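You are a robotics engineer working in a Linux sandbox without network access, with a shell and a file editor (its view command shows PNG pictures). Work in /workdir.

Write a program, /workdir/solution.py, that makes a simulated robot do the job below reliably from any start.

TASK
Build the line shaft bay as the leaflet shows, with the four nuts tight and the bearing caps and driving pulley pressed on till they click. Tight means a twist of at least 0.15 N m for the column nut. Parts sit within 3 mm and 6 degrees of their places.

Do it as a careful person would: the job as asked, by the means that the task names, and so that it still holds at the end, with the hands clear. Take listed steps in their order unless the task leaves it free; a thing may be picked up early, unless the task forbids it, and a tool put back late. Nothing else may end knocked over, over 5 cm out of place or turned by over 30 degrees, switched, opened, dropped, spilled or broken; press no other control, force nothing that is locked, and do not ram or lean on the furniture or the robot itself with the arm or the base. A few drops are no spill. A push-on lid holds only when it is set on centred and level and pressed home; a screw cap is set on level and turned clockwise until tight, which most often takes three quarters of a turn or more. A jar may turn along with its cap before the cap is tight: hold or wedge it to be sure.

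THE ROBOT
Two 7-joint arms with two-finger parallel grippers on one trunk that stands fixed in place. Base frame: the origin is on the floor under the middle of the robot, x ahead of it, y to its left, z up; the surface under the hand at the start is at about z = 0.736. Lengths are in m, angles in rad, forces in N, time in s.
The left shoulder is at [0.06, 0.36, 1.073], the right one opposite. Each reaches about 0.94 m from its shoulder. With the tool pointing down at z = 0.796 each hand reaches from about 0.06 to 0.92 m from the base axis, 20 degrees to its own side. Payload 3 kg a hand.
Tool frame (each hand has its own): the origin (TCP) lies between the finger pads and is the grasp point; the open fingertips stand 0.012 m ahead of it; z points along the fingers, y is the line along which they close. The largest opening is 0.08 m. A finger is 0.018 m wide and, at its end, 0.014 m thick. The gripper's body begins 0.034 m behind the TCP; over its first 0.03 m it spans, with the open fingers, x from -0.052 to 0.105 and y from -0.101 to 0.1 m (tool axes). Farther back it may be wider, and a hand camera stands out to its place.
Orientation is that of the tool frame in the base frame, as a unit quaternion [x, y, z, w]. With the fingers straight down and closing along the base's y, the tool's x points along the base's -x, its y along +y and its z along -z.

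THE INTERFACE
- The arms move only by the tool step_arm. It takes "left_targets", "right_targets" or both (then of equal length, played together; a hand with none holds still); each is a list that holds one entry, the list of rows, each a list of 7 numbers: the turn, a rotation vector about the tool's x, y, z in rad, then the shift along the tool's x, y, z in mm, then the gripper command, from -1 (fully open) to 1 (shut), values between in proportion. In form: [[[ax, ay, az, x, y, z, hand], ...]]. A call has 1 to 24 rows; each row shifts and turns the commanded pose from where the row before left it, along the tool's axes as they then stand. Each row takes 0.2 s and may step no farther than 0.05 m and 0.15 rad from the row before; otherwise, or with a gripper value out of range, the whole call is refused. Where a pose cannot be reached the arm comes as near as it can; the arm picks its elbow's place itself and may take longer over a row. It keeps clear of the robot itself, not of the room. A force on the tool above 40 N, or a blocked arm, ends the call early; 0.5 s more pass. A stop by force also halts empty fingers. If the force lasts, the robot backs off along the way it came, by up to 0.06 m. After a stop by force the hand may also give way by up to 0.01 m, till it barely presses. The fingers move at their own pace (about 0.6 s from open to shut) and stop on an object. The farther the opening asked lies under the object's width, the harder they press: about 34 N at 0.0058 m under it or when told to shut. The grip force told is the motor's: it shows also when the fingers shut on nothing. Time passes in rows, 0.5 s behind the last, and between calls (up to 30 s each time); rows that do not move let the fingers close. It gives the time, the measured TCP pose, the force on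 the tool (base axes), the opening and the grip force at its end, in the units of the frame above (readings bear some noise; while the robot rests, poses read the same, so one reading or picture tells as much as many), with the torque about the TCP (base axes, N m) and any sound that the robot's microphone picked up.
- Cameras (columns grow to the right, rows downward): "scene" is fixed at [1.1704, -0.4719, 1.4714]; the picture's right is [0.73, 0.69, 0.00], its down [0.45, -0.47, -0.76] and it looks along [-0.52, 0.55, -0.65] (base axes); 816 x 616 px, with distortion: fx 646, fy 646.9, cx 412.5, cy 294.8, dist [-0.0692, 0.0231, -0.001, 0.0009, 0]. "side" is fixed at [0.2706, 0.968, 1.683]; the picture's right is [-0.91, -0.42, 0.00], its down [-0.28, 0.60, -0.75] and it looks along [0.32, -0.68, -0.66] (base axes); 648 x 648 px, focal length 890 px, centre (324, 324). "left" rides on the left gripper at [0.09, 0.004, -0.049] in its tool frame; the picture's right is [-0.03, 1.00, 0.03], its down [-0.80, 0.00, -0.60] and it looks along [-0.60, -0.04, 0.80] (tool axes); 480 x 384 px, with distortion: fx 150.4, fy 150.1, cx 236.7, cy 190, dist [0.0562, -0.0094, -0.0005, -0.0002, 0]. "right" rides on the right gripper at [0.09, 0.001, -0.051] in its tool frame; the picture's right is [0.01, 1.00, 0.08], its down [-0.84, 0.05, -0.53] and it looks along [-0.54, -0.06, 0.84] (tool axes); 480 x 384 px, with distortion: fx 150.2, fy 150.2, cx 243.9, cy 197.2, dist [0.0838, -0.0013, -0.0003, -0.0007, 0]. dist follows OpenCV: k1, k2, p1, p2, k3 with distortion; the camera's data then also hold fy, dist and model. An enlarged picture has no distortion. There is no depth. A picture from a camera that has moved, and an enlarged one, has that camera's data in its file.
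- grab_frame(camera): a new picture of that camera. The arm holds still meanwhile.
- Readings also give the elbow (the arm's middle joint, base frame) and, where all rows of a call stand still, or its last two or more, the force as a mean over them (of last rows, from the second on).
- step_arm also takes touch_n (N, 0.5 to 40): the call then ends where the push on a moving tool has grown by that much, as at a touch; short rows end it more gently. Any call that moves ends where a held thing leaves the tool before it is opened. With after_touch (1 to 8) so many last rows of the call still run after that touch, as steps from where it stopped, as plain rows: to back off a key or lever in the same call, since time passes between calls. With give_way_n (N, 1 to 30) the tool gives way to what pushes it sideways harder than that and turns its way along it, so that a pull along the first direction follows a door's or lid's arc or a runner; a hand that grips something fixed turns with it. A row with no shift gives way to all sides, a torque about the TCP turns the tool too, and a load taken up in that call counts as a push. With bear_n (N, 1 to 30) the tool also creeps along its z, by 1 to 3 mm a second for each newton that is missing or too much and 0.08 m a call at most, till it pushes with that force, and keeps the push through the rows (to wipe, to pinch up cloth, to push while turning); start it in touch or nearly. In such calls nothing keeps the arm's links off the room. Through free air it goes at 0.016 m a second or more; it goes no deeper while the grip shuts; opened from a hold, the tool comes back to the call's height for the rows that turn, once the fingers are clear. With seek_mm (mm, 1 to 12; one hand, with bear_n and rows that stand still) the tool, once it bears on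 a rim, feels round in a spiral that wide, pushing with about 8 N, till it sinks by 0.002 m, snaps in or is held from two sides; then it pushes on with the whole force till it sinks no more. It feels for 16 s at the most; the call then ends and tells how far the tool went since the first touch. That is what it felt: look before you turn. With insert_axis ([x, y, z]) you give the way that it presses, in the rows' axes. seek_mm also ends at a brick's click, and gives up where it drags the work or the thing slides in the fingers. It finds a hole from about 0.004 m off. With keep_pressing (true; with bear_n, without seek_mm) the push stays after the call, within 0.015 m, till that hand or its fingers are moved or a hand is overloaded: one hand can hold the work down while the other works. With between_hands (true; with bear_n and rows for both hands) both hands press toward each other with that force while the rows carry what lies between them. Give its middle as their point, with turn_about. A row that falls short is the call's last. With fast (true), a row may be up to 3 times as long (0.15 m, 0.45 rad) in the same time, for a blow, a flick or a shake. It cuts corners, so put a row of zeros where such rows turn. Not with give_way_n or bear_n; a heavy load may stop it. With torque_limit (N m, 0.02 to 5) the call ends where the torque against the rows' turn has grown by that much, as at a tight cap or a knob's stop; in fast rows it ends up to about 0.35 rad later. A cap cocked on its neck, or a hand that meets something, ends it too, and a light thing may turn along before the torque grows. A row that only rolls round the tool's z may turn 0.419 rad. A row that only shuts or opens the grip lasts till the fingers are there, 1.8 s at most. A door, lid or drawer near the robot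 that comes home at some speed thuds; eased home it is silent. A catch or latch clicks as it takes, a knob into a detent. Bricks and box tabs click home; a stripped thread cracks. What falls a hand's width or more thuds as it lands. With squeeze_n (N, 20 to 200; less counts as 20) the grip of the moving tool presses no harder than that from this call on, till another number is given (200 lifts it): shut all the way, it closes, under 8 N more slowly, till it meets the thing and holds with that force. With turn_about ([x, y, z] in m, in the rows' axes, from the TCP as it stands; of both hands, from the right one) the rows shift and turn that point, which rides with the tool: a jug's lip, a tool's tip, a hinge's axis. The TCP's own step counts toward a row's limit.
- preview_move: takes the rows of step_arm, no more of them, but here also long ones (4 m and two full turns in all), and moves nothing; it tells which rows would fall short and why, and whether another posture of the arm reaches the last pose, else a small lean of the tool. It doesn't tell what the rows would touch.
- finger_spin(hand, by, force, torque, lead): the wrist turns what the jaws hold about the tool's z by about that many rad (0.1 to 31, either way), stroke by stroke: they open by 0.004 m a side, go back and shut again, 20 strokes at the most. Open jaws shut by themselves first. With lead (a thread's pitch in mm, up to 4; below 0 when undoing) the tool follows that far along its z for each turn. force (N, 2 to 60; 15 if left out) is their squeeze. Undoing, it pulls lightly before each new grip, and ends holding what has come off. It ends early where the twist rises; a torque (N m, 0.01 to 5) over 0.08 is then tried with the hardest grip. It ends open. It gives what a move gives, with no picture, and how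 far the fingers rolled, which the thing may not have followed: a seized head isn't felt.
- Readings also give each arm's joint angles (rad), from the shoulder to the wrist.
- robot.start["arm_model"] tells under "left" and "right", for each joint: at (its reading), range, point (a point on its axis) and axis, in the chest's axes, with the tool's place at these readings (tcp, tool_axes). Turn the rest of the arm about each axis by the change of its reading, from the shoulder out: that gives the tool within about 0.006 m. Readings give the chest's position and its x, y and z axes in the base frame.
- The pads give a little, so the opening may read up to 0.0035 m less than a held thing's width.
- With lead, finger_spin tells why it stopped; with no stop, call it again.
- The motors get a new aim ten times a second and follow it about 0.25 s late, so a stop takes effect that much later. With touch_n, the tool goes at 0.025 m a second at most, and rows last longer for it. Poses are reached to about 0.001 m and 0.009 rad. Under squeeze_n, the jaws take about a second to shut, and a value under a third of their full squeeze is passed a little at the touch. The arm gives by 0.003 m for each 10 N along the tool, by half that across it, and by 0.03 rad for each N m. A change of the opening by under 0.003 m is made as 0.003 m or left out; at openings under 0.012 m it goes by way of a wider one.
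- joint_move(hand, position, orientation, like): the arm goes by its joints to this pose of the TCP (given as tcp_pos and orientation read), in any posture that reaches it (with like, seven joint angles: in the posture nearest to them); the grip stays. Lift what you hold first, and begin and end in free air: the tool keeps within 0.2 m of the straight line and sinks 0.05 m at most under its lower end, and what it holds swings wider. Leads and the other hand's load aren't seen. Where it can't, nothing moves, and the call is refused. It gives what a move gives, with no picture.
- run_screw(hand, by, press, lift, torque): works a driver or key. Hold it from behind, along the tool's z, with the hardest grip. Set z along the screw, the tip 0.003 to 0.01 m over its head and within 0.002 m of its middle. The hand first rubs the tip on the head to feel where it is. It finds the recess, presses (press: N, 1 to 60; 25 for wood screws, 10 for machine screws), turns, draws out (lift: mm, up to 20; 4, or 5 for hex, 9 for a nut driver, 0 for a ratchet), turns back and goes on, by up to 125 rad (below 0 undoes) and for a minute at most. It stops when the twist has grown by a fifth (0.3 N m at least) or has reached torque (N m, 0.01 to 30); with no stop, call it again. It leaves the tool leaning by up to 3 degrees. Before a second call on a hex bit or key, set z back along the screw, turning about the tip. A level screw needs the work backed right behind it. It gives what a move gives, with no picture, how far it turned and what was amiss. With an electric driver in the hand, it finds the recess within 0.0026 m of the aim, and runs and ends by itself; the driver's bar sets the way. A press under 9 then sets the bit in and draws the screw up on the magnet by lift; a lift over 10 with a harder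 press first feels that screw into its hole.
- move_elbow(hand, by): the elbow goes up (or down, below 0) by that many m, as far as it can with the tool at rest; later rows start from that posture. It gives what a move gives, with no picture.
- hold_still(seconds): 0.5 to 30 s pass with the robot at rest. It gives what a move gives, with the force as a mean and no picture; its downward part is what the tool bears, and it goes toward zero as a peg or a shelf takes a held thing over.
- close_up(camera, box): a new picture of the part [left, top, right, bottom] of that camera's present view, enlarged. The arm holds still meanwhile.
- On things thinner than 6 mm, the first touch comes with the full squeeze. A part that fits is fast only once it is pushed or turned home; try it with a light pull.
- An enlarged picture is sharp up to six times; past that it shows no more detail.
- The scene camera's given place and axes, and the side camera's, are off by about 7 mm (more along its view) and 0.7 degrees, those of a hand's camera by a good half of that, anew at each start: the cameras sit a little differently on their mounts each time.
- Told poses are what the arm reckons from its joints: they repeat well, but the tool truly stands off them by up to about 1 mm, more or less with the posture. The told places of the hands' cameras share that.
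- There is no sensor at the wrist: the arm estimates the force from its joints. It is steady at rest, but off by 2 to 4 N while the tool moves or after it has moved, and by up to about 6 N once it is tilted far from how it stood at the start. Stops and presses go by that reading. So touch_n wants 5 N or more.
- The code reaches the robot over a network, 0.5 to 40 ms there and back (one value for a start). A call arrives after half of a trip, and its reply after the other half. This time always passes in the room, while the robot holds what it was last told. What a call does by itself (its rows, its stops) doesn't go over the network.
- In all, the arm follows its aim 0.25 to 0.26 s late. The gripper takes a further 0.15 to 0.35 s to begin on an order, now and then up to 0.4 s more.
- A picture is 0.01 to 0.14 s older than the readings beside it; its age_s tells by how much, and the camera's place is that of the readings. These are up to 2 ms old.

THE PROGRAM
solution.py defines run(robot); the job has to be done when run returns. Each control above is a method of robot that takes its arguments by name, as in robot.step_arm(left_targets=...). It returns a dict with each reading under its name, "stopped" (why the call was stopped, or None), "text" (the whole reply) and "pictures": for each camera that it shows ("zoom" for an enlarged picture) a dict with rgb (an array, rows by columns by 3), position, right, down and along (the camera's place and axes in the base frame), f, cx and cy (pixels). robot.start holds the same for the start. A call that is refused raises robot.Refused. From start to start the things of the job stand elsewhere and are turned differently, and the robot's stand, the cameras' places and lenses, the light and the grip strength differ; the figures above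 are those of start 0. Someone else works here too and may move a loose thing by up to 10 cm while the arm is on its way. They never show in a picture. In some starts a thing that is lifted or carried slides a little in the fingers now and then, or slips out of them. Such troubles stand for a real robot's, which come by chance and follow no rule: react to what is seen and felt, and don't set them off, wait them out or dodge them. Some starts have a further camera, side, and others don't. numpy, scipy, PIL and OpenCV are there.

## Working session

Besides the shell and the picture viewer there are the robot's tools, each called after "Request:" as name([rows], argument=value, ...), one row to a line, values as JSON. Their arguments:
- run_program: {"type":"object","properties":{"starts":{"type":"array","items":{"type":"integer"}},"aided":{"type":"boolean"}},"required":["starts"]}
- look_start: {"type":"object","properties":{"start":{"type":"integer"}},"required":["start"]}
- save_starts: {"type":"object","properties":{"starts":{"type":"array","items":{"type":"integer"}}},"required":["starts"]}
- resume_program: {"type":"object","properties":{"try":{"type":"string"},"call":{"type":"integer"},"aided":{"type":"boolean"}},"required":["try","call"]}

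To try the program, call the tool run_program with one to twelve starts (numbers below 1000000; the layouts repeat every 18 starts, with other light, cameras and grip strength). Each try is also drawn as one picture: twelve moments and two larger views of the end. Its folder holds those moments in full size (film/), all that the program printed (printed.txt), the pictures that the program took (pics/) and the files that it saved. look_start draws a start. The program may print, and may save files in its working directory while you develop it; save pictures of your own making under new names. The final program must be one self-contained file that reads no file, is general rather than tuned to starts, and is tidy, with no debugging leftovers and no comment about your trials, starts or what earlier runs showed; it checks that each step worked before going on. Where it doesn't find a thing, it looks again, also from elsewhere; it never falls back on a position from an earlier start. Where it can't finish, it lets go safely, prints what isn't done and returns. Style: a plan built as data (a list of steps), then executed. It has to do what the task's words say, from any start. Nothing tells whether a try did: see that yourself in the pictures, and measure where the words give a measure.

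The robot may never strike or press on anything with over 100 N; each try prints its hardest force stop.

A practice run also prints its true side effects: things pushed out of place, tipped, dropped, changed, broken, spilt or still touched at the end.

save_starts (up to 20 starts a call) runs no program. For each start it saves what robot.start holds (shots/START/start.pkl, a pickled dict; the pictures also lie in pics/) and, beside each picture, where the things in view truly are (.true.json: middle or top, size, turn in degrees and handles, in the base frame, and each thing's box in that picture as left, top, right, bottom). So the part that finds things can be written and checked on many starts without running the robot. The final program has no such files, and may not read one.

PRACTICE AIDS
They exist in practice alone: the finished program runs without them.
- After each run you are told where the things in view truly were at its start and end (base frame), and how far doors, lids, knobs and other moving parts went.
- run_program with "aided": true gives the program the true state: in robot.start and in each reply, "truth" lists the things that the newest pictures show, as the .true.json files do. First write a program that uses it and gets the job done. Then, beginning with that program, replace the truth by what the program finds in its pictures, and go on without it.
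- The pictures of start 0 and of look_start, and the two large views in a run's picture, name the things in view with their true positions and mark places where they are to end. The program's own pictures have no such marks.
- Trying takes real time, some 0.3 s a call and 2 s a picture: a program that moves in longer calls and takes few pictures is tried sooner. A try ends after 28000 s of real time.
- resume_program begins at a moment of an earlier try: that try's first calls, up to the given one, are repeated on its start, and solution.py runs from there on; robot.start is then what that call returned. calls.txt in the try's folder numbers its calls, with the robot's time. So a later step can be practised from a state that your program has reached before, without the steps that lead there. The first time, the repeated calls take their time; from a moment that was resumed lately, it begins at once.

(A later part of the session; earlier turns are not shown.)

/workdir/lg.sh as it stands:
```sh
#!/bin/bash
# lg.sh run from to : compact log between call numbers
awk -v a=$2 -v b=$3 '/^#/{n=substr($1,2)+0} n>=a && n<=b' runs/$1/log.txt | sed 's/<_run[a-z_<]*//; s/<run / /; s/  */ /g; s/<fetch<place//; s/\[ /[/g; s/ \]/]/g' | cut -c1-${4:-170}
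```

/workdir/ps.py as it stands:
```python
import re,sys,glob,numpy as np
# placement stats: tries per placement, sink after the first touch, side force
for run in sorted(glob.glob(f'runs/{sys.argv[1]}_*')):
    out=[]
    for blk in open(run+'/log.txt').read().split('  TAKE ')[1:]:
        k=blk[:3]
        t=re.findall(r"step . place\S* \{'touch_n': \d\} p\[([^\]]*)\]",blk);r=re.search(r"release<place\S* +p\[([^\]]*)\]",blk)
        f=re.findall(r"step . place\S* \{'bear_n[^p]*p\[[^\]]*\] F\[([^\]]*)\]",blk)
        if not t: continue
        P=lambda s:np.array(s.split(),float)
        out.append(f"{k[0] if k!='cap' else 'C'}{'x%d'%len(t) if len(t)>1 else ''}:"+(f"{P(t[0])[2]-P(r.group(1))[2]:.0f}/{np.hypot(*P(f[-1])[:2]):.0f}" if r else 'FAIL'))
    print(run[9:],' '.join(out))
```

```bash
cd /workdir && cp -r src old/src_034; for d in runs/034_*; do echo $d $(grep -c 'heard: snap' $d/log.txt) $(grep -c thud $d/log.txt) $(grep -c FAILED $d/log.txt); done; python3 ps.py 034; ./lg.sh 034_start37 1005 1200 | grep -v ' hold \| go<\|squeeze' | cut -c1-190 | head -120
```

```text
runs/034_start36 3 0 0
runs/034_start37 2 0 1
runs/034_start38 3 1 0
runs/034_start40 3 0 0
runs/034_start43 3 0 0
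runs/034_start48 3 0 0
runs/034_start49 3 0 0
runs/034_start50 3 0 0
runs/034_start51 3 0 0
runs/034_start53 3 0 0
start36 c:0/1 c:0/3 c:0/1 c:0/2 g:0/2 g:0/2 n:0/3 n:0/2 n:-0/3 n:-0/4 b:3/4 b:4/6 s:1/2 C:1/6 C:0/5
start37 c:0/4 c:0/3 c:0/3 c:7/5 g:0/1 g:0/2 n:0/2 n:0/2 n:0/2 n:0/2 b:3/3 b:4/4 s:-0/4 C:0/1 C:1/1
start38 c:0/4 c:0/5 c:1/2 c:9/2 g:0/4 g:0/4 n:0/3 n:0/2 n:0/1 n:0/1 b:2/6 b:2/1 s:0/3 C:0/6 C:0/3
start40 c:0/5 c:0/3 c:0/5 c:-0/3 g:0/4 g:0/1 n:0/1 n:0/3 n:-0/2 n:0/5 bx2:4/4 b:4/3 s:0/4 C:0/2 C:1/5
start43 c:0/2 c:0/2 c:0/3 c:0/1 g:0/2 g:0/1 n:0/1 n:0/1 n:0/1 n:0/1 b:4/2 b:4/2 s:1/2 C:0/1 C:0/2
start48 c:0/1 c:0/3 c:0/3 c:0/1 g:0/1 g:1/1 n:0/1 n:0/3 n:0/2 n:1/3 b:3/6 b:3/2 s:6/2 C:0/1 C:1/2
start49 c:0/2 c:0/2 c:0/4 c:0/2 g:0/2 g:0/2 n:0/1 n:0/2 n:0/2 n:2/1 bx2:4/4 b:3/5 s:0/3 C:0/2 C:0/2
start50 c:0/5 c:0/5 c:1/2 c:0/2 g:0/2 g:0/4 n:0/3 n:1/3 n:-0/2 n:0/3 b:2/4 b:4/4 s:0/5 C:1/2 C:0/3
start51 c:0/3 c:0/5 c:0/6 c:0/3 g:0/1 g:0/2 n:0/3 n:-0/2 n:-0/3 n:0/2 b:2/3 b:4/5 s:0/6 C:0/0 C:0/2
start53 c:0/4 c:0/4 c:-0/5 c:0/1 g:0/3 g:0/2 n:-0/2 n:0/4 n:0/2 n:0/3 b:4/3 bx2:4/5 s:1/4 C:0/1 C:0/3
#1006 t1436 step r snap_on p[787.2 -207. 969.7] F[0.9 -0.8 1.1] M-0.07 g0.0/27 
#1007 t1437 step r arrive<snap_on p[787.2 -206.3 941.1] F[0.4 -0.4 0.3] M-0.09 g0.0/27 
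#1008 t1438 step r snap_on {'bear_n': 20} p[787.4 -205.7 938.5] F[-4.4 -0.6 16.4] M-0.13 g0.0/27 heard: snap
#1009 t1439 step r snap_on p[786.8 -206.8 957.7] F[0.2 -0.4 -1.] M-0.14 g0.0/27 
== saved 17 call 1009 real 1504
===== 17 driving pulley
 TAKE pulley 0 right w52 cost10 [555. -297. 773.] yaw117 tilt0 roll-109 bend[18. 0.] slack298 -> [770. -263. 901.] yaw74 tilt0 roll-66 bend[55. 0.] slack90
#1012 t1445 step r reach<take<take p[555.5 -297.9 852.5] F[1.5 -0.2 0.9] M-0.20 g74.1/0 
 fit322 @1014 sight<reach<take PULLEY met 0.72 len 222 x [0.44 0.09 -0.43 0. 0. -0.25]
 fit323 @1014 sight<reach<take PULLEY met 0.72 len 222 x [-0.54 0.12 -0.47 0. 0. 2.64]
 fit324 @1014 sight<reach<take PULLEY met 0.71 len 222 x [0.4 -0.02 -0.32 0. 0. -3.01]
#1015 t1448 step r reach<take<take p[555. -298.3 808.5] F[1.4 -0.9 0.2] M-0.07 g74.1/0 
 fit325 @1017 sight<reach<take PULLEY met 0.74 len 443 x [-0.23 -0.23 0.49 0. 0. 0.28]
#1018 t1451 step r arrive<reach<take p[556. -297.6 773.8] F[0.3 -0.2 0.8] M-0.01 g74.1/0 
#1019 t1452 step r grasp<take<fetch p[555.8 -297.8 773.2] F[-0.4 -0.3 0.5] M-0.04 g50.8/36 
#1020 t1454 step r grasp<take<fetch p[555.6 -298.1 798.2] F[0.6 0.4 -1.1] M-0.09 g50.8/35 
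 fit326 @1022 sight_held<grasp<take PULLEY met 0.88 len 200 x [-0. -0.13 -0.49 0.01 0.42 -0.01]
!! driving pulley: the pulley slipped out of the fingers
#1024 t1458 step r let_go<recover p[556.3 -298. 987.3] F[0. -1.3 0.4] M-0.01 g48.7/0 
#1027 t1464 step r stands<find_parts<recover p[650.1 -280.1 1038.4] F[0.3 -1.3 0.1] M-0.08 g79.7/0 
 fit327 @1030 identify<identify<scan PULLEY met 0.51 len 224 x [-0.46 0.65 0.02 0. 0. 2.05]
 fit328 @1030 identify<identify<scan PULLEY met 0.53 len 224 x [0.03 -0.27 -0.01 0. 0. -0.92]
 fit329 @1030 identify<identify<scan PULLEY met 0.49 len 224 x [-0.3 0.17 0.01 0. 0. 1.89]
 fit330 @1030 identify<identify<scan PULLEY met 0.54 len 224 x [0.17 -0.61 0. 0. 0. -0.96]
 ID [584. -307.] pul0:0.53 pul1:0.54 pul2:0.42 
 ID [585. -310.] pul0:0.44 pul1:0.42 pul2:0.43 
 ID [547. -319.] pul0:0.37 pul1:0.36 pul2:0.34 
 ID [553. -328.] pul0:0.26 pul1:0.27 pul2:0.34 
 fit331 @1040 identify<identify<scan PULLEY met 0.46 len 222 x [-1.13 0.24 0.07 0. 0. 0.18]
 fit332 @1040 identify<identify<scan PULLEY met 0.46 len 222 x [-1.13 0.24 0.07 0. 0. 0.18]
 fit333 @1040 identify<identify<scan PULLEY met 0.46 len 222 x [-1.13 0.24 0.07 0. 0. 0.18]
 ID [589. -328.] pul0:0.33 pul1:0.32 pul2:0.46 
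 ID [591. -326.] pul0:0.28 pul1:0.31 pul2:0.43 
 fit334 @1046 identify<identify<scan PULLEY met 0.46 len 220 x [0.57 0.41 0.09 0. 0. -0.04]
 fit335 @1046 identify<identify<scan PULLEY met 0.46 len 220 x [0.57 0.41 0.09 0. 0. -0.04]
 fit336 @1046 identify<identify<scan PULLEY met 0.46 len 220 x [0.57 0.41 0.09 0. 0. -0.04]
 ID [554. -332.] pul0:0.43 pul1:0.44 pul2:0.46 
 fit337 @1047 identify<identify<scan PULLEY met 0.52 len 220 x [-0.3 -0.47 0.04 0. 0. 0.32]
 fit338 @1047 identify<identify<scan PULLEY met 0.52 len 220 x [-0.3 -0.47 0.04 0. 0. 0.32]
 fit339 @1047 identify<identify<scan PULLEY met 0.52 len 220 x [-0.3 -0.47 0.04 0. 0. 0.32]
 ID [553. -330.] pul0:0.44 pul1:0.40 pul2:0.52 
 ID [579. -299.] pul0:0.33 pul1:0.39 pul2:0.31 
 ID [572. -325.] pul0:0.32 pul1:0.30 pul2:0.32 
 fit340 @1057 identify<identify<scan PULLEY met 0.46 len 224 x [0.09 -0. 0. 0. 0. 2.16]
 fit341 @1057 identify<identify<scan PULLEY met 0.63 len 224 x [-0.19 0.52 0.02 0. 0. -0.81]
 fit342 @1057 identify<identify<scan PULLEY met 0.45 len 224 x [-0.35 0.57 -0.01 0. 0. 1.86]
 fit343 @1057 identify<identify<scan PULLEY met 0.62 len 224 x [-0.03 0.17 0.02 0. 0. -0.84]
 ID [583. -307.] pul0:0.63 pul1:0.62 pul2:0.41 ADDED
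 ID [567. -314.] pul0:0.37 pul1:0.27 pul2:0.34 
 TAKE pulley 0 right w52 cost6 [583. -307. 773.] yaw27 tilt0 roll-21 bend[21. 0.] slack272 -> [770. -263. 901.] yaw74 tilt0 roll-66 bend[55. 0.] slack90
#1061 t1498 step r reach<take<take p[583.2 -307.1 853.8] F[0.6 -1.3 0.1] M-0.09 g73.8/0 
 fit344 @1063 sight<reach<take PULLEY met 0.17 len 222 x [0.33 -0.43 -0.08 0. 0. -0.03]
 fit345 @1063 sight<reach<take PULLEY met 0.19 len 222 x [0.1 -0.33 -0.2 0. 0. -0.82]
 fit346 @1063 sight<reach<take PULLEY met 0.21 len 222 x [0.03 -0.6 0.31 0. 0. 0.8]
!! driving pulley: the pulley is not where it was
#1064 t1501 step r let_go<recover p[582.9 -307.3 892.9] F[0.2 -0.1 1.] M0.05 g79.7/0 
 fit347 @1069 identify<identify<scan PULLEY met 0.51 len 224 x [-1.09 -0. 0. 0. 0. 2.46]
 fit348 @1069 identify<identify<scan PULLEY met 0.47 len 224 x [0.14 -1.07 0. 0. 0. -1.06]
 fit349 @1069 identify<identify<scan PULLEY met 0.52 len 224 x [-0.91 -0.4 -0.01 0. 0. 2.47]
 fit350 @1069 identify<identify<scan PULLEY met 0.48 len 224 x [-0.18 -0.24 -0.01 0. 0. -0.73]
 ID [582. -307.] pul0:0.51 pul1:0.52 pul2:0.43 
 fit351 @1070 identify<identify<scan PULLEY met 0.49 len 224 x [-0.25 1.39 -0.01 0. 0. -0.38]
 fit352 @1070 identify<identify<scan PULLEY met 0.49 len 224 x [-0.06 0.94 -0.01 0. 0. -0.42]
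 ID [585. -310.] pul0:0.49 pul1:0.49 pul2:0.44 
 ID [586. -308.] pul0:0.28 pul1:0.30 pul2:0.38 
 ID [591. -329.] pul0:0.29 pul1:0.27 pul2:0.44 
 ID [547. -319.] pul0:0.33 pul1:0.36 pul2:0.35 
 ID [553. -327.] pul0:0.29 pul1:0.29 pul2:0.37 
 fit353 @1084 identify<identify<scan PULLEY met 0.53 len 220 x [-0.12 0.02 0.1 0. 0. -0.31]
 fit354 @1084 identify<identify<scan PULLEY met 0.54 len 222 x [-0.21 -0.06 0.15 0. 0. 0.37]
 fit355 @1084 identify<identify<scan PULLEY met 0.54 len 222 x [-0.21 -0.06 0.15 0. 0. 0.37]
 ID [553. -330.] pul0:0.44 pul1:0.39 pul2:0.54 
 fit356 @1085 identify<identify<scan PULLEY met 0.57 len 222 x [-0.19 -0.37 0.07 0. 0. 0.29]
 fit357 @1085 identify<identify<scan PULLEY met 0.57 len 222 x [-0.19 -0.37 0.07 0. 0. 0.29]
 fit358 @1085 identify<identify<scan PULLEY met 0.57 len 222 x [-0.19 -0.37 0.07 0. 0. 0.29]
 ID [555. -328.] pul0:0.42 pul1:0.38 pul2:0.57 
 fit359 @1090 identify<identify<scan PULLEY met 0.54 len 224 x [-0.38 -0.21 0.01 0. 0. -1.1]
 fit360 @1090 identify<identify<scan PULLEY met 0.49 len 224 x [0.13 -1.05 0.02 0. 0. 2.19]
 fit361 @1090 identify<identify<scan PULLEY met 0.58 len 224 x [-0.71 0.46 -0.01 0. 0. -1.04]
 ID [584. -309.] pul0:0.54 pul1:0.58 pul2:0.37 ADDED
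 fit362 @1091 identify<identify<scan PULLEY met 0.57 len 209 x [-0.41 0.93 -0.01 0. 0. -1.07]
 ID [585. -310.] pul0:0.20 pul1:0.57 pul2:0.39 
 TAKE pulley 1 right w52 cost6 [584. -308. 769.] yaw27 tilt0 roll-21 bend[21. 0.] slack270 -> [770. -263. 901.] yaw74 tilt0 roll-66 bend[55. 0.] slack90
#1094 t1530 step r reach<take<take p[583.4 -309.3 848.8] F[1.8 -0.2 -0.4] M-0.08 g73.8/0 
 fit363 @1096 sight<reach<take PULLEY met 0.20 len 222 x [0.3 0.15 -0.02 0. 0. -0.13]
 fit364 @1096 sight<reach<take PULLEY met 0.23 len 222 x [0.04 0.34 -0.07 0. 0. 0.16]
 fit365 @1096 sight<reach<take PULLEY met 0.20 len 222 x [0.17 0.07 0.45 0. 0. -0.09]
!! driving pulley: the pulley is not where it was
#1097 t1533 step r let_go<recover p[583.8 -308.8 889.] F[0.8 -1.3 0.] M-0.03 g79.7/0 
 fit366 @1102 identify<identify<scan PULLEY met 0.52 len 224 x [-0.38 0.09 -0.02 0. 0. 1.7]
 fit367 @1102 identify<identify<scan PULLEY met 0.53 len 224 x [-0.69 0.87 0.01 0. 0. -1.04]
 fit368 @1102 identify<identify<scan PULLEY met 0.52 len 224 x [-0.29 -0.17 0.02 0. 0. 1.64]
 fit369 @1102 identify<identify<scan PULLEY met 0.53 len 224 x [-0.38 0.24 -0. 0. 0. -1.03]
 ID [583. -306.] pul0:0.53 pul1:0.53 pul2:0.40 
 fit370 @1103 identify<identify<scan PULLEY met 0.49 len 224 x [-0.41 -0.84 -0.01 0. 0. -1.19]
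 fit371 @1103 identify<identify<scan PULLEY met 0.51 len 224 x [-0.79 -0.04 -0.02 0. 0. -1.11]
 ID [586. -311.] pul0:0.49 pul1:0.51 pul2:0.38 
 ID [594. -328.] pul0:0.33 pul1:0.31 pul2:0.42 
 fit372 @1108 identify<identify<scan PULLEY met 0.48 len 220 x [-0. 0.13 0.02 0. 0. 0.81]
 ID [589. -327.] pul0:0.32 pul1:0.34 pul2:0.48 
 ID [548. -318.] pul0:0.37 pul1:0.38 pul2:0.42 
 ID [554. -329.] pul0:0.26 pul1:0.29 pul2:0.42 
 fit373 @1117 identify<identify<scan PULLEY met 0.53 len 220 x [0.12 -0.08 0.05 0. 0. -0.57]
 fit374 @1117 identify<identify<scan PULLEY met 0.53 len 220 x [0.12 -0.08 0.05 0. 0. -0.57]
 fit375 @1117 identify<identify<scan PULLEY met 0.53 len 220 x [0.12 -0.08 0.05 0. 0. -0.57]
 ID [554. -330.] pul0:0.42 pul1:0.39 pul2:0.53 
 fit376 @1118 identify<identify<scan PULLEY met 0.47 len 224 x [-0.72 1.67 0.02 0. 0. 1.44]
 fit377 @1118 identify<identify<scan PULLEY met 0.60 len 222 x [0.05 0.27 0.07 0. 0. -1.83]
 fit378 @1118 identify<identify<scan PULLEY met 0.60 len 222 x [0.05 0.27 0.07 0. 0. -1.83]
 fit379 @1118 identify<identify<scan PULLEY met 0.60 len 222 x [0.05 0.27 0.07 0. 0. -1.83]
 ID [556. -330.] pul0:0.44 pul1:0.47 pul2:0.60 
 fit380 @1123 identify<identify<scan PULLEY met 0.50 len 224 x [-0.92 2.24 0.01 0. 0. 1.87]
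 fit381 @1123 identify<identify<scan PULLEY met 0.47 len 224 x [-0.35 -0.1 -0. 0. 0. -0.54]
 fit382 @1123 identify<identify<scan PULLEY met 0.49 len 224 x [-0.66 1.61 0.02 0. 0. 1.87]
 fit383 @1123 identify<identify<scan PULLEY met 0.49 len 224 x [-0.24 1.14 -0.01 0. 0. -0.73]
 ID [580. -304.] pul0:0.50 pul1:0.49 pul2:0.41 
 fit384 @1124 identify<identify<scan PULLEY met 0.51 len 224 x [-0.43 0.58 -0. 0. 0. -0.56]
 fit385 @1124 identify<identify<scan PULLEY met 0.51 len 224 x [-0.18 0.06 -0.01 0. 0. -0.56]
 ID [585. -311.] pul0:0.51 pul1:0.51 pul2:0.41 
 ID [579. -298.] pul0:0.37 pul1:0.39 pul2:0.30 
```

```bash
cd /workdir && cat mo.py; python3 mo.py 3 034_start37:r1014 r1030 r1057 r1063 r1085 r1096
```

```text
import cv2,numpy as np,sys
# mo.py cols run:r123 run:o45 ...  (r raw, o overlay; last 480 px of overlay)
cols=int(sys.argv[1]);ims=[];run=None
for a in sys.argv[2:]:
    if ':' in a: run,a=a.split(':')
    if a[0]=='r': im=cv2.imread(f'runs/{run}/raw/{a[1:]}.jpg');ims.append((255*(im/255)**.7).astype(np.uint8))
    else:
        im=cv2.imread(f'runs/{run}/ov/{int(a[1:]):03d}.jpg')
        ims+=[im[:,k:k+480] for k in range(0,im.shape[1],480)] if a[0]=='O' else [im[:,-480:]]
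ims=[cv2.resize(i,(480,384)) for i in ims]
ims+=[np.zeros_like(ims[0])]*(-len(ims)%cols)
cv2.imwrite('v/a.png',np.vstack([np.hstack(ims[i:i+cols]) for i in range(0,len(ims),cols)]))
```

View /workdir/v/a.png

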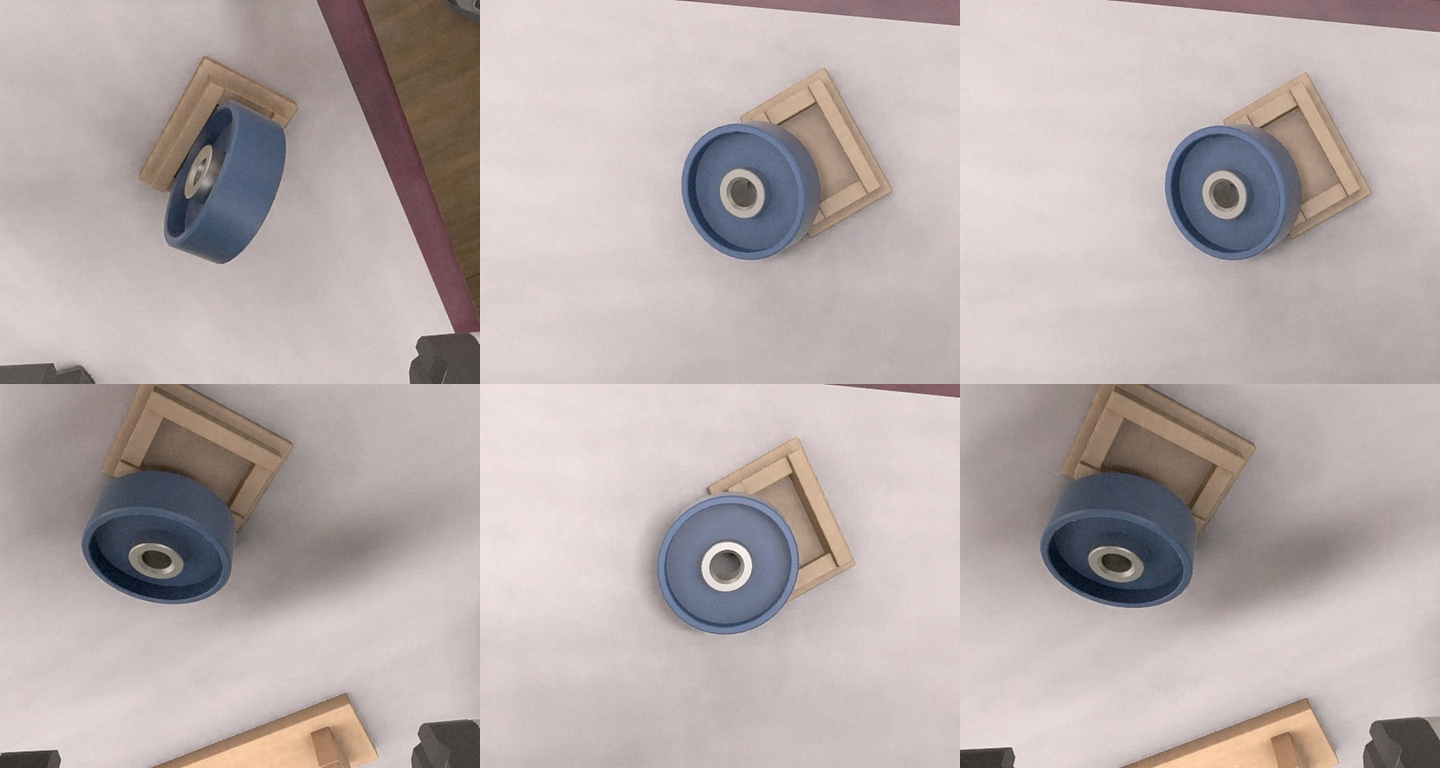

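```bash
cd /workdir && cat src/30_vision.py src/20_shapes.py; cat st.py t21.py
```

```text
# ---------------------------------------------------------------- pictures and edge fitting

class View:
    """An enlarged picture of a hand camera, with where the hand stood for it."""

    def __init__(self, picture, arm):
        self.arm, self.tool, self.gap = arm, arm.pose, arm.gap
        self.held = [(arm.held.shape, arm.pose @ arm.grasp)] if arm.held else []
        self.told = camera_pose(picture)
        self.focal, self.centre = picture["f"], np.array([picture["cx"], picture["cy"]])
        self.rgb = cv2.GaussianBlur(picture["rgb"].astype(np.float32), (0, 0), 0.8)
        self.size = np.array(self.rgb.shape[1::-1])

    @property
    def pose(self):
        return self.told @ nudge(self.arm.camera_error)

    def project(self, points):
        """Pixels of points that are given in the camera's frame."""
        return points[..., :2] / np.maximum(points[..., 2:], 1) * self.focal + self.centre

    def pixels(self, points):
        return self.project(apply(inverse(self.pose), points))

    def inside(self, pixels, border=3):
        return ((pixels > border) & (pixels < self.size - 1 - border)).all(-1)

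    def behind_hand(self, points, margin=0.3):
        """For points in the base frame, whether the fingers or the hand's body hide them."""
        to_tool = inverse(self.tool)
        start, eye = apply(to_tool, points)[:, None], apply(to_tool, self.pose[:3, 3])
        boxes = gripper_boxes(self.gap)[:5]
        rate = eye - start + 1e-9
        a, b = (boxes[:, 0::2] - margin - start) / rate, (boxes[:, 1::2] + margin - start) / rate
        return (np.maximum(np.minimum(a, b).max(2), 0) < np.minimum(np.maximum(a, b).min(2), 1)).any(1)

    def channel(self, shape):
        """The picture in which a shape's edges show best."""
        if shape is not DECK:
            return self.rgb
        rgb = self.rgb / self.arm.white * self.arm.white.mean()
        return np.clip((rgb[..., :1] - rgb[..., 2:]) / (rgb.sum(2, keepdims=True) + 30) * 600, 30, 150).repeat(3, 2)

    def edges(self, shape, pose, others=(), of_hand=False):
        """The edge points of a shape (in its own frame) that show here, with pixels, normals and weights."""
        eye = self.pose[:3, 3]
        points, directions, weights = shape.edges(apply(inverse(pose), eye))
        world = apply(pose, points)
        keep = self.inside(self.pixels(world))
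        if not of_hand:
            keep &= ~self.behind_hand(world)
        for other, other_pose in [*others, *(held for held in self.held if held[0] is not shape)]:
            to_other = inverse(other_pose)
            keep[keep] = ~other.hides(apply(to_other, world[keep]), apply(to_other, eye))
        pixels = self.pixels(world[keep])
        along = self.pixels(apply(pose, points[keep] + 0.1 * directions[keep])) - pixels
        normals = along[:, ::-1] * (1, -1) / (np.linalg.norm(along, axis=1, keepdims=True) + 1e-9)
        return points[keep], pixels, normals, weights[keep]


def camera_pose(picture):
    axes = Rotation.from_matrix(np.array([picture["right"], picture["down"], picture["along"]]).T).as_matrix()
    return frame(axes, np.array(picture["position"]) * 1000)


def sample(image, pixels):
    pixels = pixels.astype(np.float32)
    return cv2.remap(image, pixels[..., 0], pixels[..., 1], cv2.INTER_LINEAR, borderMode=cv2.BORDER_REPLICATE)


def nearest_edges(image, pixels, normals, reach):
    """How far along each normal the likeliest edge lies, and how clear it is (0 to 1)."""
    steps = np.arange(-int(reach) - 2, int(reach) + 3)
    across = pixels[:, None] + normals[:, None] * steps[:, None]
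    along = normals[:, None, ::-1] * (1, -1)
    profile = sum(sample(image, across + along * k) for k in range(-2, 3)) / 5
    slope = np.linalg.norm(profile[:, 2:] - profile[:, :-2], axis=2) / 2
    inner = slope[:, 1:-1]
    peaks = (inner >= slope[:, :-2]) & (inner > slope[:, 2:]) & (inner > 1.2)
    best = (peaks * inner / (inner + 6) * np.exp(-(steps[2:-2] / reach) ** 2)).argmax(1)
    rows = np.arange(len(best))
    a, b, c = (slope[rows, best + k] for k in range(3))
    offsets = steps[2:-2][best] + np.clip((a - c) / (2 * np.minimum(a - 2 * b + c, -1e-6)), -0.5, 0.5)
    return offsets, peaks[rows, best] * b * b / (b * b + 9)


@dataclass
class Sight:
    """One shape in one view; place(x) gives the camera's pose and the shape's for the unknowns x."""
    view: View
    shape: Shape
    place: object
    others: list = ()
    of_hand: bool = False


def adjust(sights, spread, reaches):
    """Fit unknowns (zero, give or take spread) so that the model edges meet those of the pictures.

    Returns the unknowns, the share of the edges that were met, and the length of edge in view.
    """
    spread = np.asarray(spread, float)
    free = np.flatnonzero(spread)
    x, met, length = np.zeros(len(spread)), 0.0, 0.0
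    images = [sight.view.channel(sight.shape) for sight in sights]
    for reach in reaches:
        slopes, offsets, clearness, weights, tolerances = [], [], [], [], []
        for sight, image in zip(sights, images):
            view = sight.view
            camera, pose = sight.place(x)
            points, pixels, normals, weight = view.edges(sight.shape, view.pose @ inverse(camera) @ pose,
                                                         sight.others, sight.of_hand)
            if len(points) < 4:
                continue
            scale = view.focal / np.median(apply(inverse(camera) @ pose, points)[:, 2])
            offset, clear = nearest_edges(image, pixels, normals, np.clip(reach * scale, 2, 40))
            columns = []
            for k in free:
                camera, pose = sight.place(x + 0.01 * (np.arange(len(x)) == k))
                columns.append(((view.project(apply(inverse(camera) @ pose, points)) - pixels) * normals).sum(1) / 0.01)
            slopes.append(np.array(columns).T)
            offsets.append(offset)
            clearness.append(clear)
            weights.append(weight)
            tolerances.append(np.full((len(points), 2), (max(0.5, reach * scale / 4), max(1.0, 0.3 * scale))))
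        if not slopes:
            return x, 0.0, 0.0
        slope, offset, clear, weight, tolerance = map(np.concatenate, (slopes, offsets, clearness, weights, tolerances))
        prior, step = 1 / spread[free] ** 2, np.zeros(len(free))
        for _ in range(6):
            trust = 0.1 * weight * clear / tolerance[:, 0] ** 2 / (1 + ((offset - slope @ step) / tolerance[:, 0]) ** 2)
            step = np.linalg.solve((slope.T * trust) @ slope + np.diag(prior), (slope.T * trust) @ offset - prior * x[free])
        x[free] += step
        length = weight.sum()
        met = (weight * clear * (np.abs(offset - slope @ step) < tolerance[:, 1])).sum() / length
    return x, met, length


FINE = (1.5, 1.0, 0.7, 0.5, 0.5)
WIDE = (5, 4, 3, 2) + FINE


def fit(shape, pose, views, spread, others=(), reaches=FINE, axes=None):
    """Refine a shape's pose by shifts and turns in the frame `axes`; returns it with the share of edges met."""
    axes = shift(*pose[:3, 3]) if axes is None else axes
    local = inverse(axes) @ pose

    def placer(camera):
        return lambda x: (camera, axes @ nudge(x) @ local)

    x, met, length = adjust([Sight(view, shape, placer(view.pose), others) for view in views], spread, reaches)
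    return axes @ nudge(x) @ local, met * min(1, length / 25)


def edge_maps(image, blur):
    """How clear an edge there is at each pixel, for each of eight directions."""
    image = cv2.GaussianBlur(image, (0, 0), max(0.5, 0.25 * blur))
    dx, dy = cv2.Sobel(image, -1, 1, 0, scale=1 / 8), cv2.Sobel(image, -1, 0, 1, scale=1 / 8)
    maps = []
    for angle in np.arange(8) * np.pi / 8:
        slope = np.linalg.norm(dx * np.cos(angle) + dy * np.sin(angle), axis=2)
        slope = np.maximum(slope - 0.7 * np.linalg.norm(dy * np.cos(angle) - dx * np.sin(angle), axis=2), 0)
        maps.append(cv2.GaussianBlur(slope / (slope + 4), (0, 0), max(0.5, 0.4 * blur)))
    return np.pad(np.array(maps), ((0, 0), (1, 1), (1, 1)))


def search(shape, poses, views, span, step=1.0, others=(), plane=np.eye(3)[:2], keep=3, of_hand=False):
    """Try the poses, each shifted up to span along the plane's two directions; returns the best few."""
    anchor = apply(poses[0], shape.middle)
    maps = [edge_maps(view.channel(shape), step * view.focal / np.linalg.norm(anchor - view.pose[:3, 3]))
            for view in views]
    ticks = np.arange(-span, span + step / 2, step)
    shifts = np.array(list(itertools.product(ticks, ticks))) @ plane
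    found = []
    for pose in poses:
        scores, total = np.zeros(len(shifts)), 1.0
        for view, clearness in zip(views, maps):
            points, _, normals, weights = view.edges(shape, pose, others, of_hand)
            thin = slice(None, None, 1 + len(points) // 160)
            bins = (np.arctan2(normals[thin, 1], normals[thin, 0]) * 8 / np.pi).round().astype(int) % 8
            to_camera = inverse(view.pose)
            pixels = view.project(apply(to_camera @ pose, points[thin]) + (shifts @ to_camera[:3, :3].T)[:, None])
            pixels = np.clip(pixels.round().astype(int) + 1, 0, view.size + 1)
            scores += clearness[bins, pixels[..., 1], pixels[..., 0]] @ weights[thin]
            total += weights[thin].sum()
        found.append((scores.max() / total, shift(*shifts[scores.argmax()]) @ pose))
    return [pose for _, pose in sorted(found, key=lambda entry: -entry[0])[:keep]]


def best_fit(shape, poses, views, span, spread, others=(), step=1.0, **options):
    """Search round the poses in the last view, refine the best finds in all views and return the best."""
    finds = search(shape, poses, views[-1:], span, step, others, **options)
    reaches = (2 * step, 1.5 * step) + FINE
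    return max((fit(shape, pose, views, spread, others, reaches) for pose in finds), key=lambda found: found[1])


def calibrate(arm, pad_views, floor_views=(), floor=np.eye(4), reaches=FINE):
    """Correct where the camera sits on the hand; returns the floor's pose and the share of edges met."""
    error = arm.camera_error.copy()

    def placer(view, place):
        return lambda x: (view.told @ nudge(error + x[:6]), place(view, x))

    sights = [Sight(view, pad_shape(view.gap), placer(view, lambda view, x: view.tool), of_hand=True)
              for view in pad_views]
    sights += [Sight(view, DECK, placer(view, lambda view, x: floor @ nudge(x[6:]))) for view in floor_views]
    x, met, _ = adjust(sights, (2, 2, 3, 0.5, 0.5, 0.5, 8, 8, 8, 0, 0, 2), reaches)
    arm.camera_error = error + x[:6]
    return floor @ nudge(x[6:]), met


def calibrate_on_pads(arm, views):
    """A first place for the camera, from two pictures of the open pads and two of the half-shut ones."""
    view, trials = views[0], []
    eye = view.pose[:3, 3]
    ray = (view.tool[:3, 3] - eye) / np.linalg.norm(view.tool[:3, 3] - eye)
    across = np.array([view.tool[:3, 1], np.cross(ray, view.tool[:3, 1])])
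    depths = [shift(*ray * depth) @ view.tool for depth in np.arange(-18, 19, 1.5)]
    for pose in search(pad_shape(view.gap), depths, views[:2], 12, 0.6, plane=across, of_hand=True):
        arm.camera_error = np.r_[view.told[:3, :3].T @ (view.tool - pose)[:3, 3], 0, 0, 0]
        trials.append((calibrate(arm, views)[1], arm.camera_error))
    met, arm.camera_error = max(trials, key=lambda trial: trial[0])
    return met


UP = np.array([0.0, 0.0, 1.0])
ALONG = np.array([1.0, 0.0, 0.0])
SIDES = (-1, 1)

# Places in the bay floor's frame: x runs along the shaft towards the pulley, y away from the robot.
FRAME_X, STUD_Y = 75.0, 55.0
DECK_Z, CAPITAL_Z, GIRDER_TOP_Z, SHAFT_Z, CHEEK_Z = 20.0, 124.6, 141.0, 157.6, 163.5
SHAFT_X, PULLEY_X = 12.7, 96.0
SHAFT_SEAT = shift(SHAFT_X, 0, SHAFT_Z)
SOCKETS = [(x * FRAME_X, y * STUD_Y) for y in (1, -1) for x in SIDES]


def socket_walls(x, y):
    wall = np.array([(u, v, z) for u in (-17.6, 17.6)
                     for v, z in ((14.4, 20), (17.6, 20), (14.4, 29.2), (17.6, 29.2), (16.6, 30.5))])
    return [apply(level(x, y, 0, yaw), wall) for yaw in (0, 90, 180, 270)]


WALLS = [wall for socket in SOCKETS for wall in socket_walls(*socket)]
FLOOR = Shape([slab(249.4, 175.4, 0, 19.2)], step=3)
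DECK = Shape(WALLS, [(rectangle(239.2, 167.8, 19.5), UP)], step=2, creases=False)
COLUMN = Shape([slab(27.9, 27.9, 0, 13.6), turned((24, 13), (24, 16.6), (16, 20.5)), turned((16.9, 15), (14.8, 101)),
                turned((14, 90), (22, 99.9)), slab(23.7, 23.7, 99.8, 104.1), turned((5.8, 103), (5.8, 132), (3.6, 133.6))])
STUD = Shape([turned((5.8, 122), (5.8, 132), (3.6, 133.6))], step=0.7)
GIRDER = Shape([slab(23.7, 145.8, 0, 16), slab(23.5, 38.8, 16, 22.6)],
               [(circle(7.9, 16, y=side * STUD_Y), UP) for side in SIDES], step=2)
NUT = Shape([rod(24, 4.4, 15.6), rod(18, 0.3, 4.4)],
            [(circle(23, 16), UP), (circle(6.7, 15.6), UP), (circle(17.6, 0), -UP), (circle(6.7, 0.3), -UP)], creases=False)
BEARING = Shape([slab(16, 32, 0, 10.5)]
                + [np.vstack([box(-8, 8, side * 5.5, side * 16, 10.5, 19.5), box(-8, 8, side * 7.3, side * 16, 21, 21.8)])
                   for side in SIDES]
                + [turned((4, 21.8), (4, 27.8), (2, 29.3), y=side * 11.2) for side in SIDES], step=1.2)
CAP = Shape([slab(15.8, 32.9, 0, 11.7), turned((11, 15.8), (11, 21.8), (8, 23.3), (3, 24))],
            [(circle(5.1, 11.7, y=side * 11.2), UP) for side in SIDES], step=1.2)
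SHAFT = Shape([turned((8, -105), (9.9, -103.9), (9.9, 103.9), (8, 105), axis=0)]
              + [rod(17.8, x, x + 4, axis=0) for x in (-77.7, 48.3, 82.7)]
              + [rod(*size, axis=0) for size in ((41.7, -60.3, -49.1), (34, -49.1, -38.1), (25.8, -38.1, -27.6),
                                                 (31.9, 5.5, 33.1))], step=2)
PULLEY = Shape([rod(51.9, -8.7, 8.7, axis=0)],
               [(circle(diameter, side * 8.7, axis=0), side * ALONG) for diameter in (46.1, 19.3) for side in SIDES],
               step=2)
CRADLE = Shape([box(-105, 78, -24, 24, -32.5, -26.5)] + [slab(16, 34, -26.5, 4, x) for x in (-88, 65)], step=3)
RACK = Shape([slab(36, 58, -30, -18)], step=3)
BUILT_BAY = Shape([slab(184, 156, 20, 165), box(-97, 122, -22, 22, 145, 190)], step=4)
LEAFLET_LEAN = turn(x=60)
LEAFLET = Shape([apply(LEAFLET_LEAN, box(-205, 205, 0, 299, -2, 0))],
                [(apply(LEAFLET_LEAN, rectangle(95, 69, 0, 100.5, 45.5)), LEAFLET_LEAN[:3, 2])], step=5)


def gripper_boxes(gap):
    """The hand as boxes (x0, x1, y0, y1, z0, z1) in the tool frame: pads, fingers, body, camera, wrist."""
    half = gap / 2
    return np.array([(-9, 9, half, half + 14, -6, 12), (-9, 9, -half - 14, -half, -6, 12),
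                     (-11, 11, half + 5, half + 27, -34, -8), (-11, 11, -half - 27, -half - 5, -34, -8),
                     (-33, 33, -101, 101, -105, -34), (-52, -33, -20, 20, -90, -45),
                     (33, 110, -20, 20, -85, -35), (-60, 60, -60, 60, -280, -105)], float)


def pad_shape(gap):
    """The edges of the finger pads that the hand's own camera sees sharply."""
    lines = np.array([((8.7, 2, 10.3), (8.7, 6.5, 10.3)), ((-8.7, 1.5, -5), (-8.7, 6.5, -5)),
                      ((8.7, 9.43, -4.5), (8.7, 9.43, 9.5)), ((7.7, 8.04, -5.3), (-7.7, 8.04, -5.3))])
    return Shape([], [((line + (0, gap / 2, 0)) * (1, side, 1), ALONG) for line in lines for side in SIDES], step=1)
import pickle,sys,time
import main
from main import *
np.set_printoptions(precision=1,suppress=True,linewidth=200)
def ld(s,tag):
    st=pickle.load(open(f'/workdir/states/{s}_{tag}.pkl','rb'))
    class R: start=pickle.load(open('/workdir/shots/0/start.pkl','rb'))
    B=Builder(R());b=B.bench;b.floor,b.table,b.top=st['floor'],st['table'],st['top']
    b.parts=[Thing(KINDS[k].shape,p,KINDS[k],KINDS[k].lies[l],s) for k,p,s,l in st['parts']];b.fixtures=[Thing(getattr(main,k),p) for k,p in st['fix']]
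    return B,b
import json,re,glob
class FA: pass
def arms_of(s,tag=17):
    import os
    while not os.path.exists(f'/workdir/states/{s}_{tag}.pkl'): tag-=1
    out={}
    for k,d in zip('lr',pickle.load(open(f'/workdir/states/{s}_{tag}.pkl','rb'))['arms']):
        a=FA();vars(a).update(d);a.held=None;out[k]=a
    return out
def pv(run,n,arm,gap=23):
    j=json.load(open(f'runs/{run}/raw/{n}.json'));j['rgb']=cv2.imread(f'runs/{run}/raw/{n}.jpg')[...,::-1]
    arm.pose=camera_pose(j)@inverse(arm.mount);arm.gap=gap
    return View(j,arm)
def draw(v,items=(),k=1):
    im=(255*(np.clip(v.rgb,0,255)/255)**.7).astype(np.uint8)
    if k!=1: im=cv2.resize(im,None,fx=k,fy=k,interpolation=cv2.INTER_CUBIC)
    for sh,p in items:
        for q in ((v.edges(sh,p)[1]+.5)*k-.5).round().astype(int): im[q[1],q[0]]=(0,255,0)
    return im
def sv(ims,cols,name='v/a.png'):
    ims=list(ims)+[np.zeros_like(ims[0])]*(-len(ims)%cols)
    cv2.imwrite(name,np.vstack([np.hstack(ims[i:i+cols]) for i in range(0,len(ims),cols)])[...,::-1])
from t20 import *
np.set_printoptions(precision=2,suppress=True,linewidth=200)
def mk(q):
    D,z0,z1,dn,zn,dt,zt,db=q
    return Shape([rod(D,z0,z1),rod(dn,zn,z0)],[(circle(dt,zt),UP),(circle(db,z1),UP)],creases=False,step=1.5)
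def data():
    out=[]
    for run in RUNS:
        s=int(run.split('start')[1]);A=arms_of(s);B,b=ld(s,1)
        for sd,p,sights,gap,held,blk in takes(run,'nut'):
            if p[2]>b.table+30: continue
            views=[pv(run,n,A[sd],46) for n in sights];hv=pv(run,held[0],A[sd],gap)
            out.append(dict(run=run,n=held[0],views=views,hv=hv,G=frame(hv.tool[:3,:3],p),table=b.table,held=held,arm=A[sd],gap=gap))
    return out
def evalu(sh,d,verbose=False):
    p0=shift(*d['G'][:2,3],d['table']) if 'pose' not in d else d['pose']
    pose,met=best_fit(sh,[p0],d['views'],3,(2,2,1,0,0,0),keep=1) if 'pose' not in d else fit(sh,p0,d['views'],(2,2,1,0,0,0))
    d['pose']=pose
    g=inverse(d['G'])@pose;g[1,3]=0
    h=d['hv'];p2,m2=fit(sh,h.tool@g,[h],(0.7,0.3,0.5,0.3,0.7,0.4),reaches=(2,)+FINE,axes=h.tool)
    p3,m3=fit(sh,p2,[h],(2,0.3,2,0.5,3,0.8),reaches=(2,)+FINE,axes=h.tool)
    f=lambda p:np.r_[(inverse(h.tool)@p-g)[[0,2],3],turn_between(h.tool@g,p)@(h.tool@g)[:3,:3].T@h.tool[:3,1]]
    d['p2']=p2
    return np.r_[met,pose[2,3]-d['table'],m2,f(p2),m3,f(p3)]
if __name__=='__main__':
    D=data();print(len(D))
    for name,sh in (('old',NUT),('new',mk((24,4.4,15.6,18,.3,22.8,16,6.7)))):
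        R=np.array([evalu(sh,d) for d in D]);print(name,np.median(R,0),R.std(0))
    q=np.array((24,4.4,15.6,18,.3,22.8,16,6.7))
    def score(q):
        sh=mk(q);R=np.array([evalu(sh,d) for d in D[::2]]);return R[:,[0,2]].mean(),R
    best=score(q)[0]
    for step in (.3,.15):
      for k in range(8):
        for sg in (1,-1):
            while True:
                t=q.copy();t[k]+=sg*step;sc=score(t)[0]
                if sc>best+.001: q,best=t,sc
                else: break
      print(q,best,flush=True)
    R=np.array([evalu(mk(q),d) for d in D]);print(np.median(R,0),R.std(0))
```

```bash
cd /workdir && sed -n 1,110p src/10_geometry.py; cat src/35_chart.py
```

```text
"""Build the line shaft bay as its leaflet shows.

The hand cameras are calibrated against the finger pads and the bay floor. Every part is then found by
fitting a model of its edges to enlarged pictures: on the table, in the fingers and in its place.
PLAN, at the end of the file, lists the steps. Lengths are in mm and angles in degrees throughout.
"""
import contextlib
import copy
import itertools
from dataclasses import dataclass, replace

import cv2
import numpy as np
from scipy.spatial import ConvexHull
from scipy.spatial.transform import Rotation


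class Trouble(Exception):
    """A move or a step did not come out as it should."""


# ---------------------------------------------------------------- poses (4 x 4 matrices)

def frame(axes, origin):
    pose = np.eye(4)
    pose[:3, :3], pose[:3, 3] = axes, origin
    return pose


def shift(x=0.0, y=0.0, z=0.0):
    return frame(np.eye(3), (x, y, z))


def turn(x=0.0, y=0.0, z=0.0):
    return frame(cv2.Rodrigues(np.radians([x, y, z], dtype=float))[0], (0, 0, 0))


def nudge(six):
    """A shift (the first three numbers) and a turn (the last three) in one pose."""
    return shift(*six[:3]) @ turn(*six[3:6])


def level(x, y, z, yaw):
    return shift(x, y, z) @ turn(z=yaw)


def spun(pose, yaw, point):
    """The pose, turned about the vertical through a point."""
    return level(*point, yaw) @ shift(*-point) @ pose


def inverse(pose):
    return frame(pose[:3, :3].T, -pose[:3, :3].T @ pose[:3, 3])


def apply(pose, points):
    return np.asarray(points, float) @ pose[:3, :3].T + pose[:3, 3]


def wrap(angle, period=360.0):
    return (angle + period / 2) % period - period / 2


def bearing_of(vector):
    return np.degrees(np.arctan2(vector[..., 1], vector[..., 0]))


def tilt_of(pose):
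    return np.degrees(np.arccos(np.clip(pose[..., 2, 2], -1, 1)))


def turn_between(a, b):
    """The rotation vector that turns pose a into pose b, in a's axes."""
    return Rotation.from_matrix(a[:3, :3].T @ b[:3, :3]).as_rotvec(degrees=True)


def distance(a, b):
    return np.linalg.norm((a - b)[..., :3, 3], axis=-1)


def angle_between(a, b):
    return np.linalg.norm(turn_between(a, b))


def blend(a, b, share):
    axes = a[:3, :3] @ turn(*turn_between(a, b) * share)[:3, :3]
    return frame(axes, a[:3, 3] + (b[:3, 3] - a[:3, 3]) * share)


DOWN = turn(y=180)


def hand_pose(point, yaw, lean=0.0):
    """The tool at a point. At yaw 0 its camera is on the robot's side; lean tips the fingers away from it."""
    return level(*point, yaw) @ DOWN @ turn(y=-lean)


def lifted(pose, height):
    """The tool, raised in the plane between its fingers, so that they pass a part without hooking it."""
    rise = (0, 0, 1) - pose[2, 1] * pose[:3, 1]
    return shift(*height * rise / np.linalg.norm(rise)) @ pose


def hand_yaw(pose):
    return wrap(bearing_of(pose[..., :3, 1]) - 90)


# ---------------------------------------------------------------- shapes

def box(x0, x1, y0, y1, z0, z1):
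# ---------------------------------------------------------------- colours and the chart of the table

CELL = 4.0
CELLS = np.stack(np.meshgrid(np.arange(340, 1160, CELL), np.arange(-820, 820, CELL), indexing="ij"), -1)


def table_white(view, table):
    """The colour of the table's cloth in this view."""
    points = np.array([(x, y, table) for x in range(580, 900, 10) for y in range(-500, 500, 10)], float)
    pixels = view.pixels(points)
    colours = sample(view.rgb, pixels[view.inside(pixels) & ~view.behind_hand(points, 3)][None])[0]
    return np.median(colours[colours.min(1) >= np.percentile(colours.min(1), 65)], axis=0)


def colour_masks(view):
    """Which pixels have which of the kit's colours, judged against the table's white."""
    rgb = view.rgb / view.arm.white
    value = rgb.max(2)
    pale = (value - rgb.min(2)) < 0.2 * value
    bright = np.percentile(value[pale], 80) if pale.mean() > 0.05 else 1.0
    hue, saturation, value = cv2.split(cv2.cvtColor((rgb / bright).astype(np.float32), cv2.COLOR_RGB2HSV))
    return {"green": (hue > 75) & (hue < 175) & (saturation > 0.2),
            "blue": (hue > 180) & (hue < 250) & (saturation > 0.25),
            "warm": ((hue < 70) | (hue > 330)) & (saturation > 0.2),
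            "black": (value < 0.45) & (saturation < 0.4),
            "any": (saturation > 0.17) | (value < 0.45)}


def grown(cells, margin):
    """A mask of cells, widened by a margin (or narrowed, if that is below zero)."""
    if margin < 0:
        return ~grown(~cells, -margin)
    return cv2.distanceTransform((~cells).astype(np.uint8), cv2.DIST_L2, 5) * CELL <= margin


def largest(cells):
    """The largest connected group of the cells."""
    labels = cv2.connectedComponents(cells.astype(np.uint8))[1]
    return cells & (labels == np.bincount(labels[cells], minlength=1).argmax())


def covered(clouds):
    """The cells under the convex outlines of the clouds."""
    cells = np.zeros(CELLS.shape[:2], np.uint8)
    for cloud in clouds:
        indices = ((cloud[:, 1::-1] - CELLS[0, 0, ::-1]) / CELL).round().astype(np.int32)
        cv2.fillConvexPoly(cells, cv2.convexHull(indices), 1)
    return cells > 0


def silhouettes(view, things):
    """The pixels that the things cover."""
    mask = np.zeros(view.rgb.shape[:2], np.uint8)
    for thing in things:
        for solid in thing.shape.solids:
            pixels = np.clip(view.pixels(apply(thing.pose, solid)), -5000, 5000)
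            cv2.fillConvexPoly(mask, cv2.convexHull(pixels.round().astype(np.int32)), 1)
    return cv2.dilate(mask, np.ones((5, 5), np.uint8)) > 0


def chart(view, mask, heights):
    """The cells of the table over which the view shows the mask at all of these heights."""
    found = np.ones(CELLS.shape[:2], bool)
    for z in heights:
        points = np.dstack([CELLS, np.full(CELLS.shape[:2], z)])
        pixels = view.pixels(points)
        found &= view.inside(pixels) & (sample(mask.astype(np.float32), pixels) > 0.5)
        found[found] = ~view.behind_hand(points[found], 3)
    return found


def patches(cells, shortest, longest):
    """The middles of the connected groups of cells whose length lies in a range, the largest first."""
    count, labels = cv2.connectedComponents(cells.astype(np.uint8))
    groups = sorted((CELLS[labels == label].astype(np.float32) for label in range(1, count)), key=len, reverse=True)
    outlines = [cv2.minAreaRect(group) for group in groups if len(group) > 4]
    return [np.array(centre) for centre, sides, _ in outlines if shortest <= max(sides) + CELL <= longest]
```

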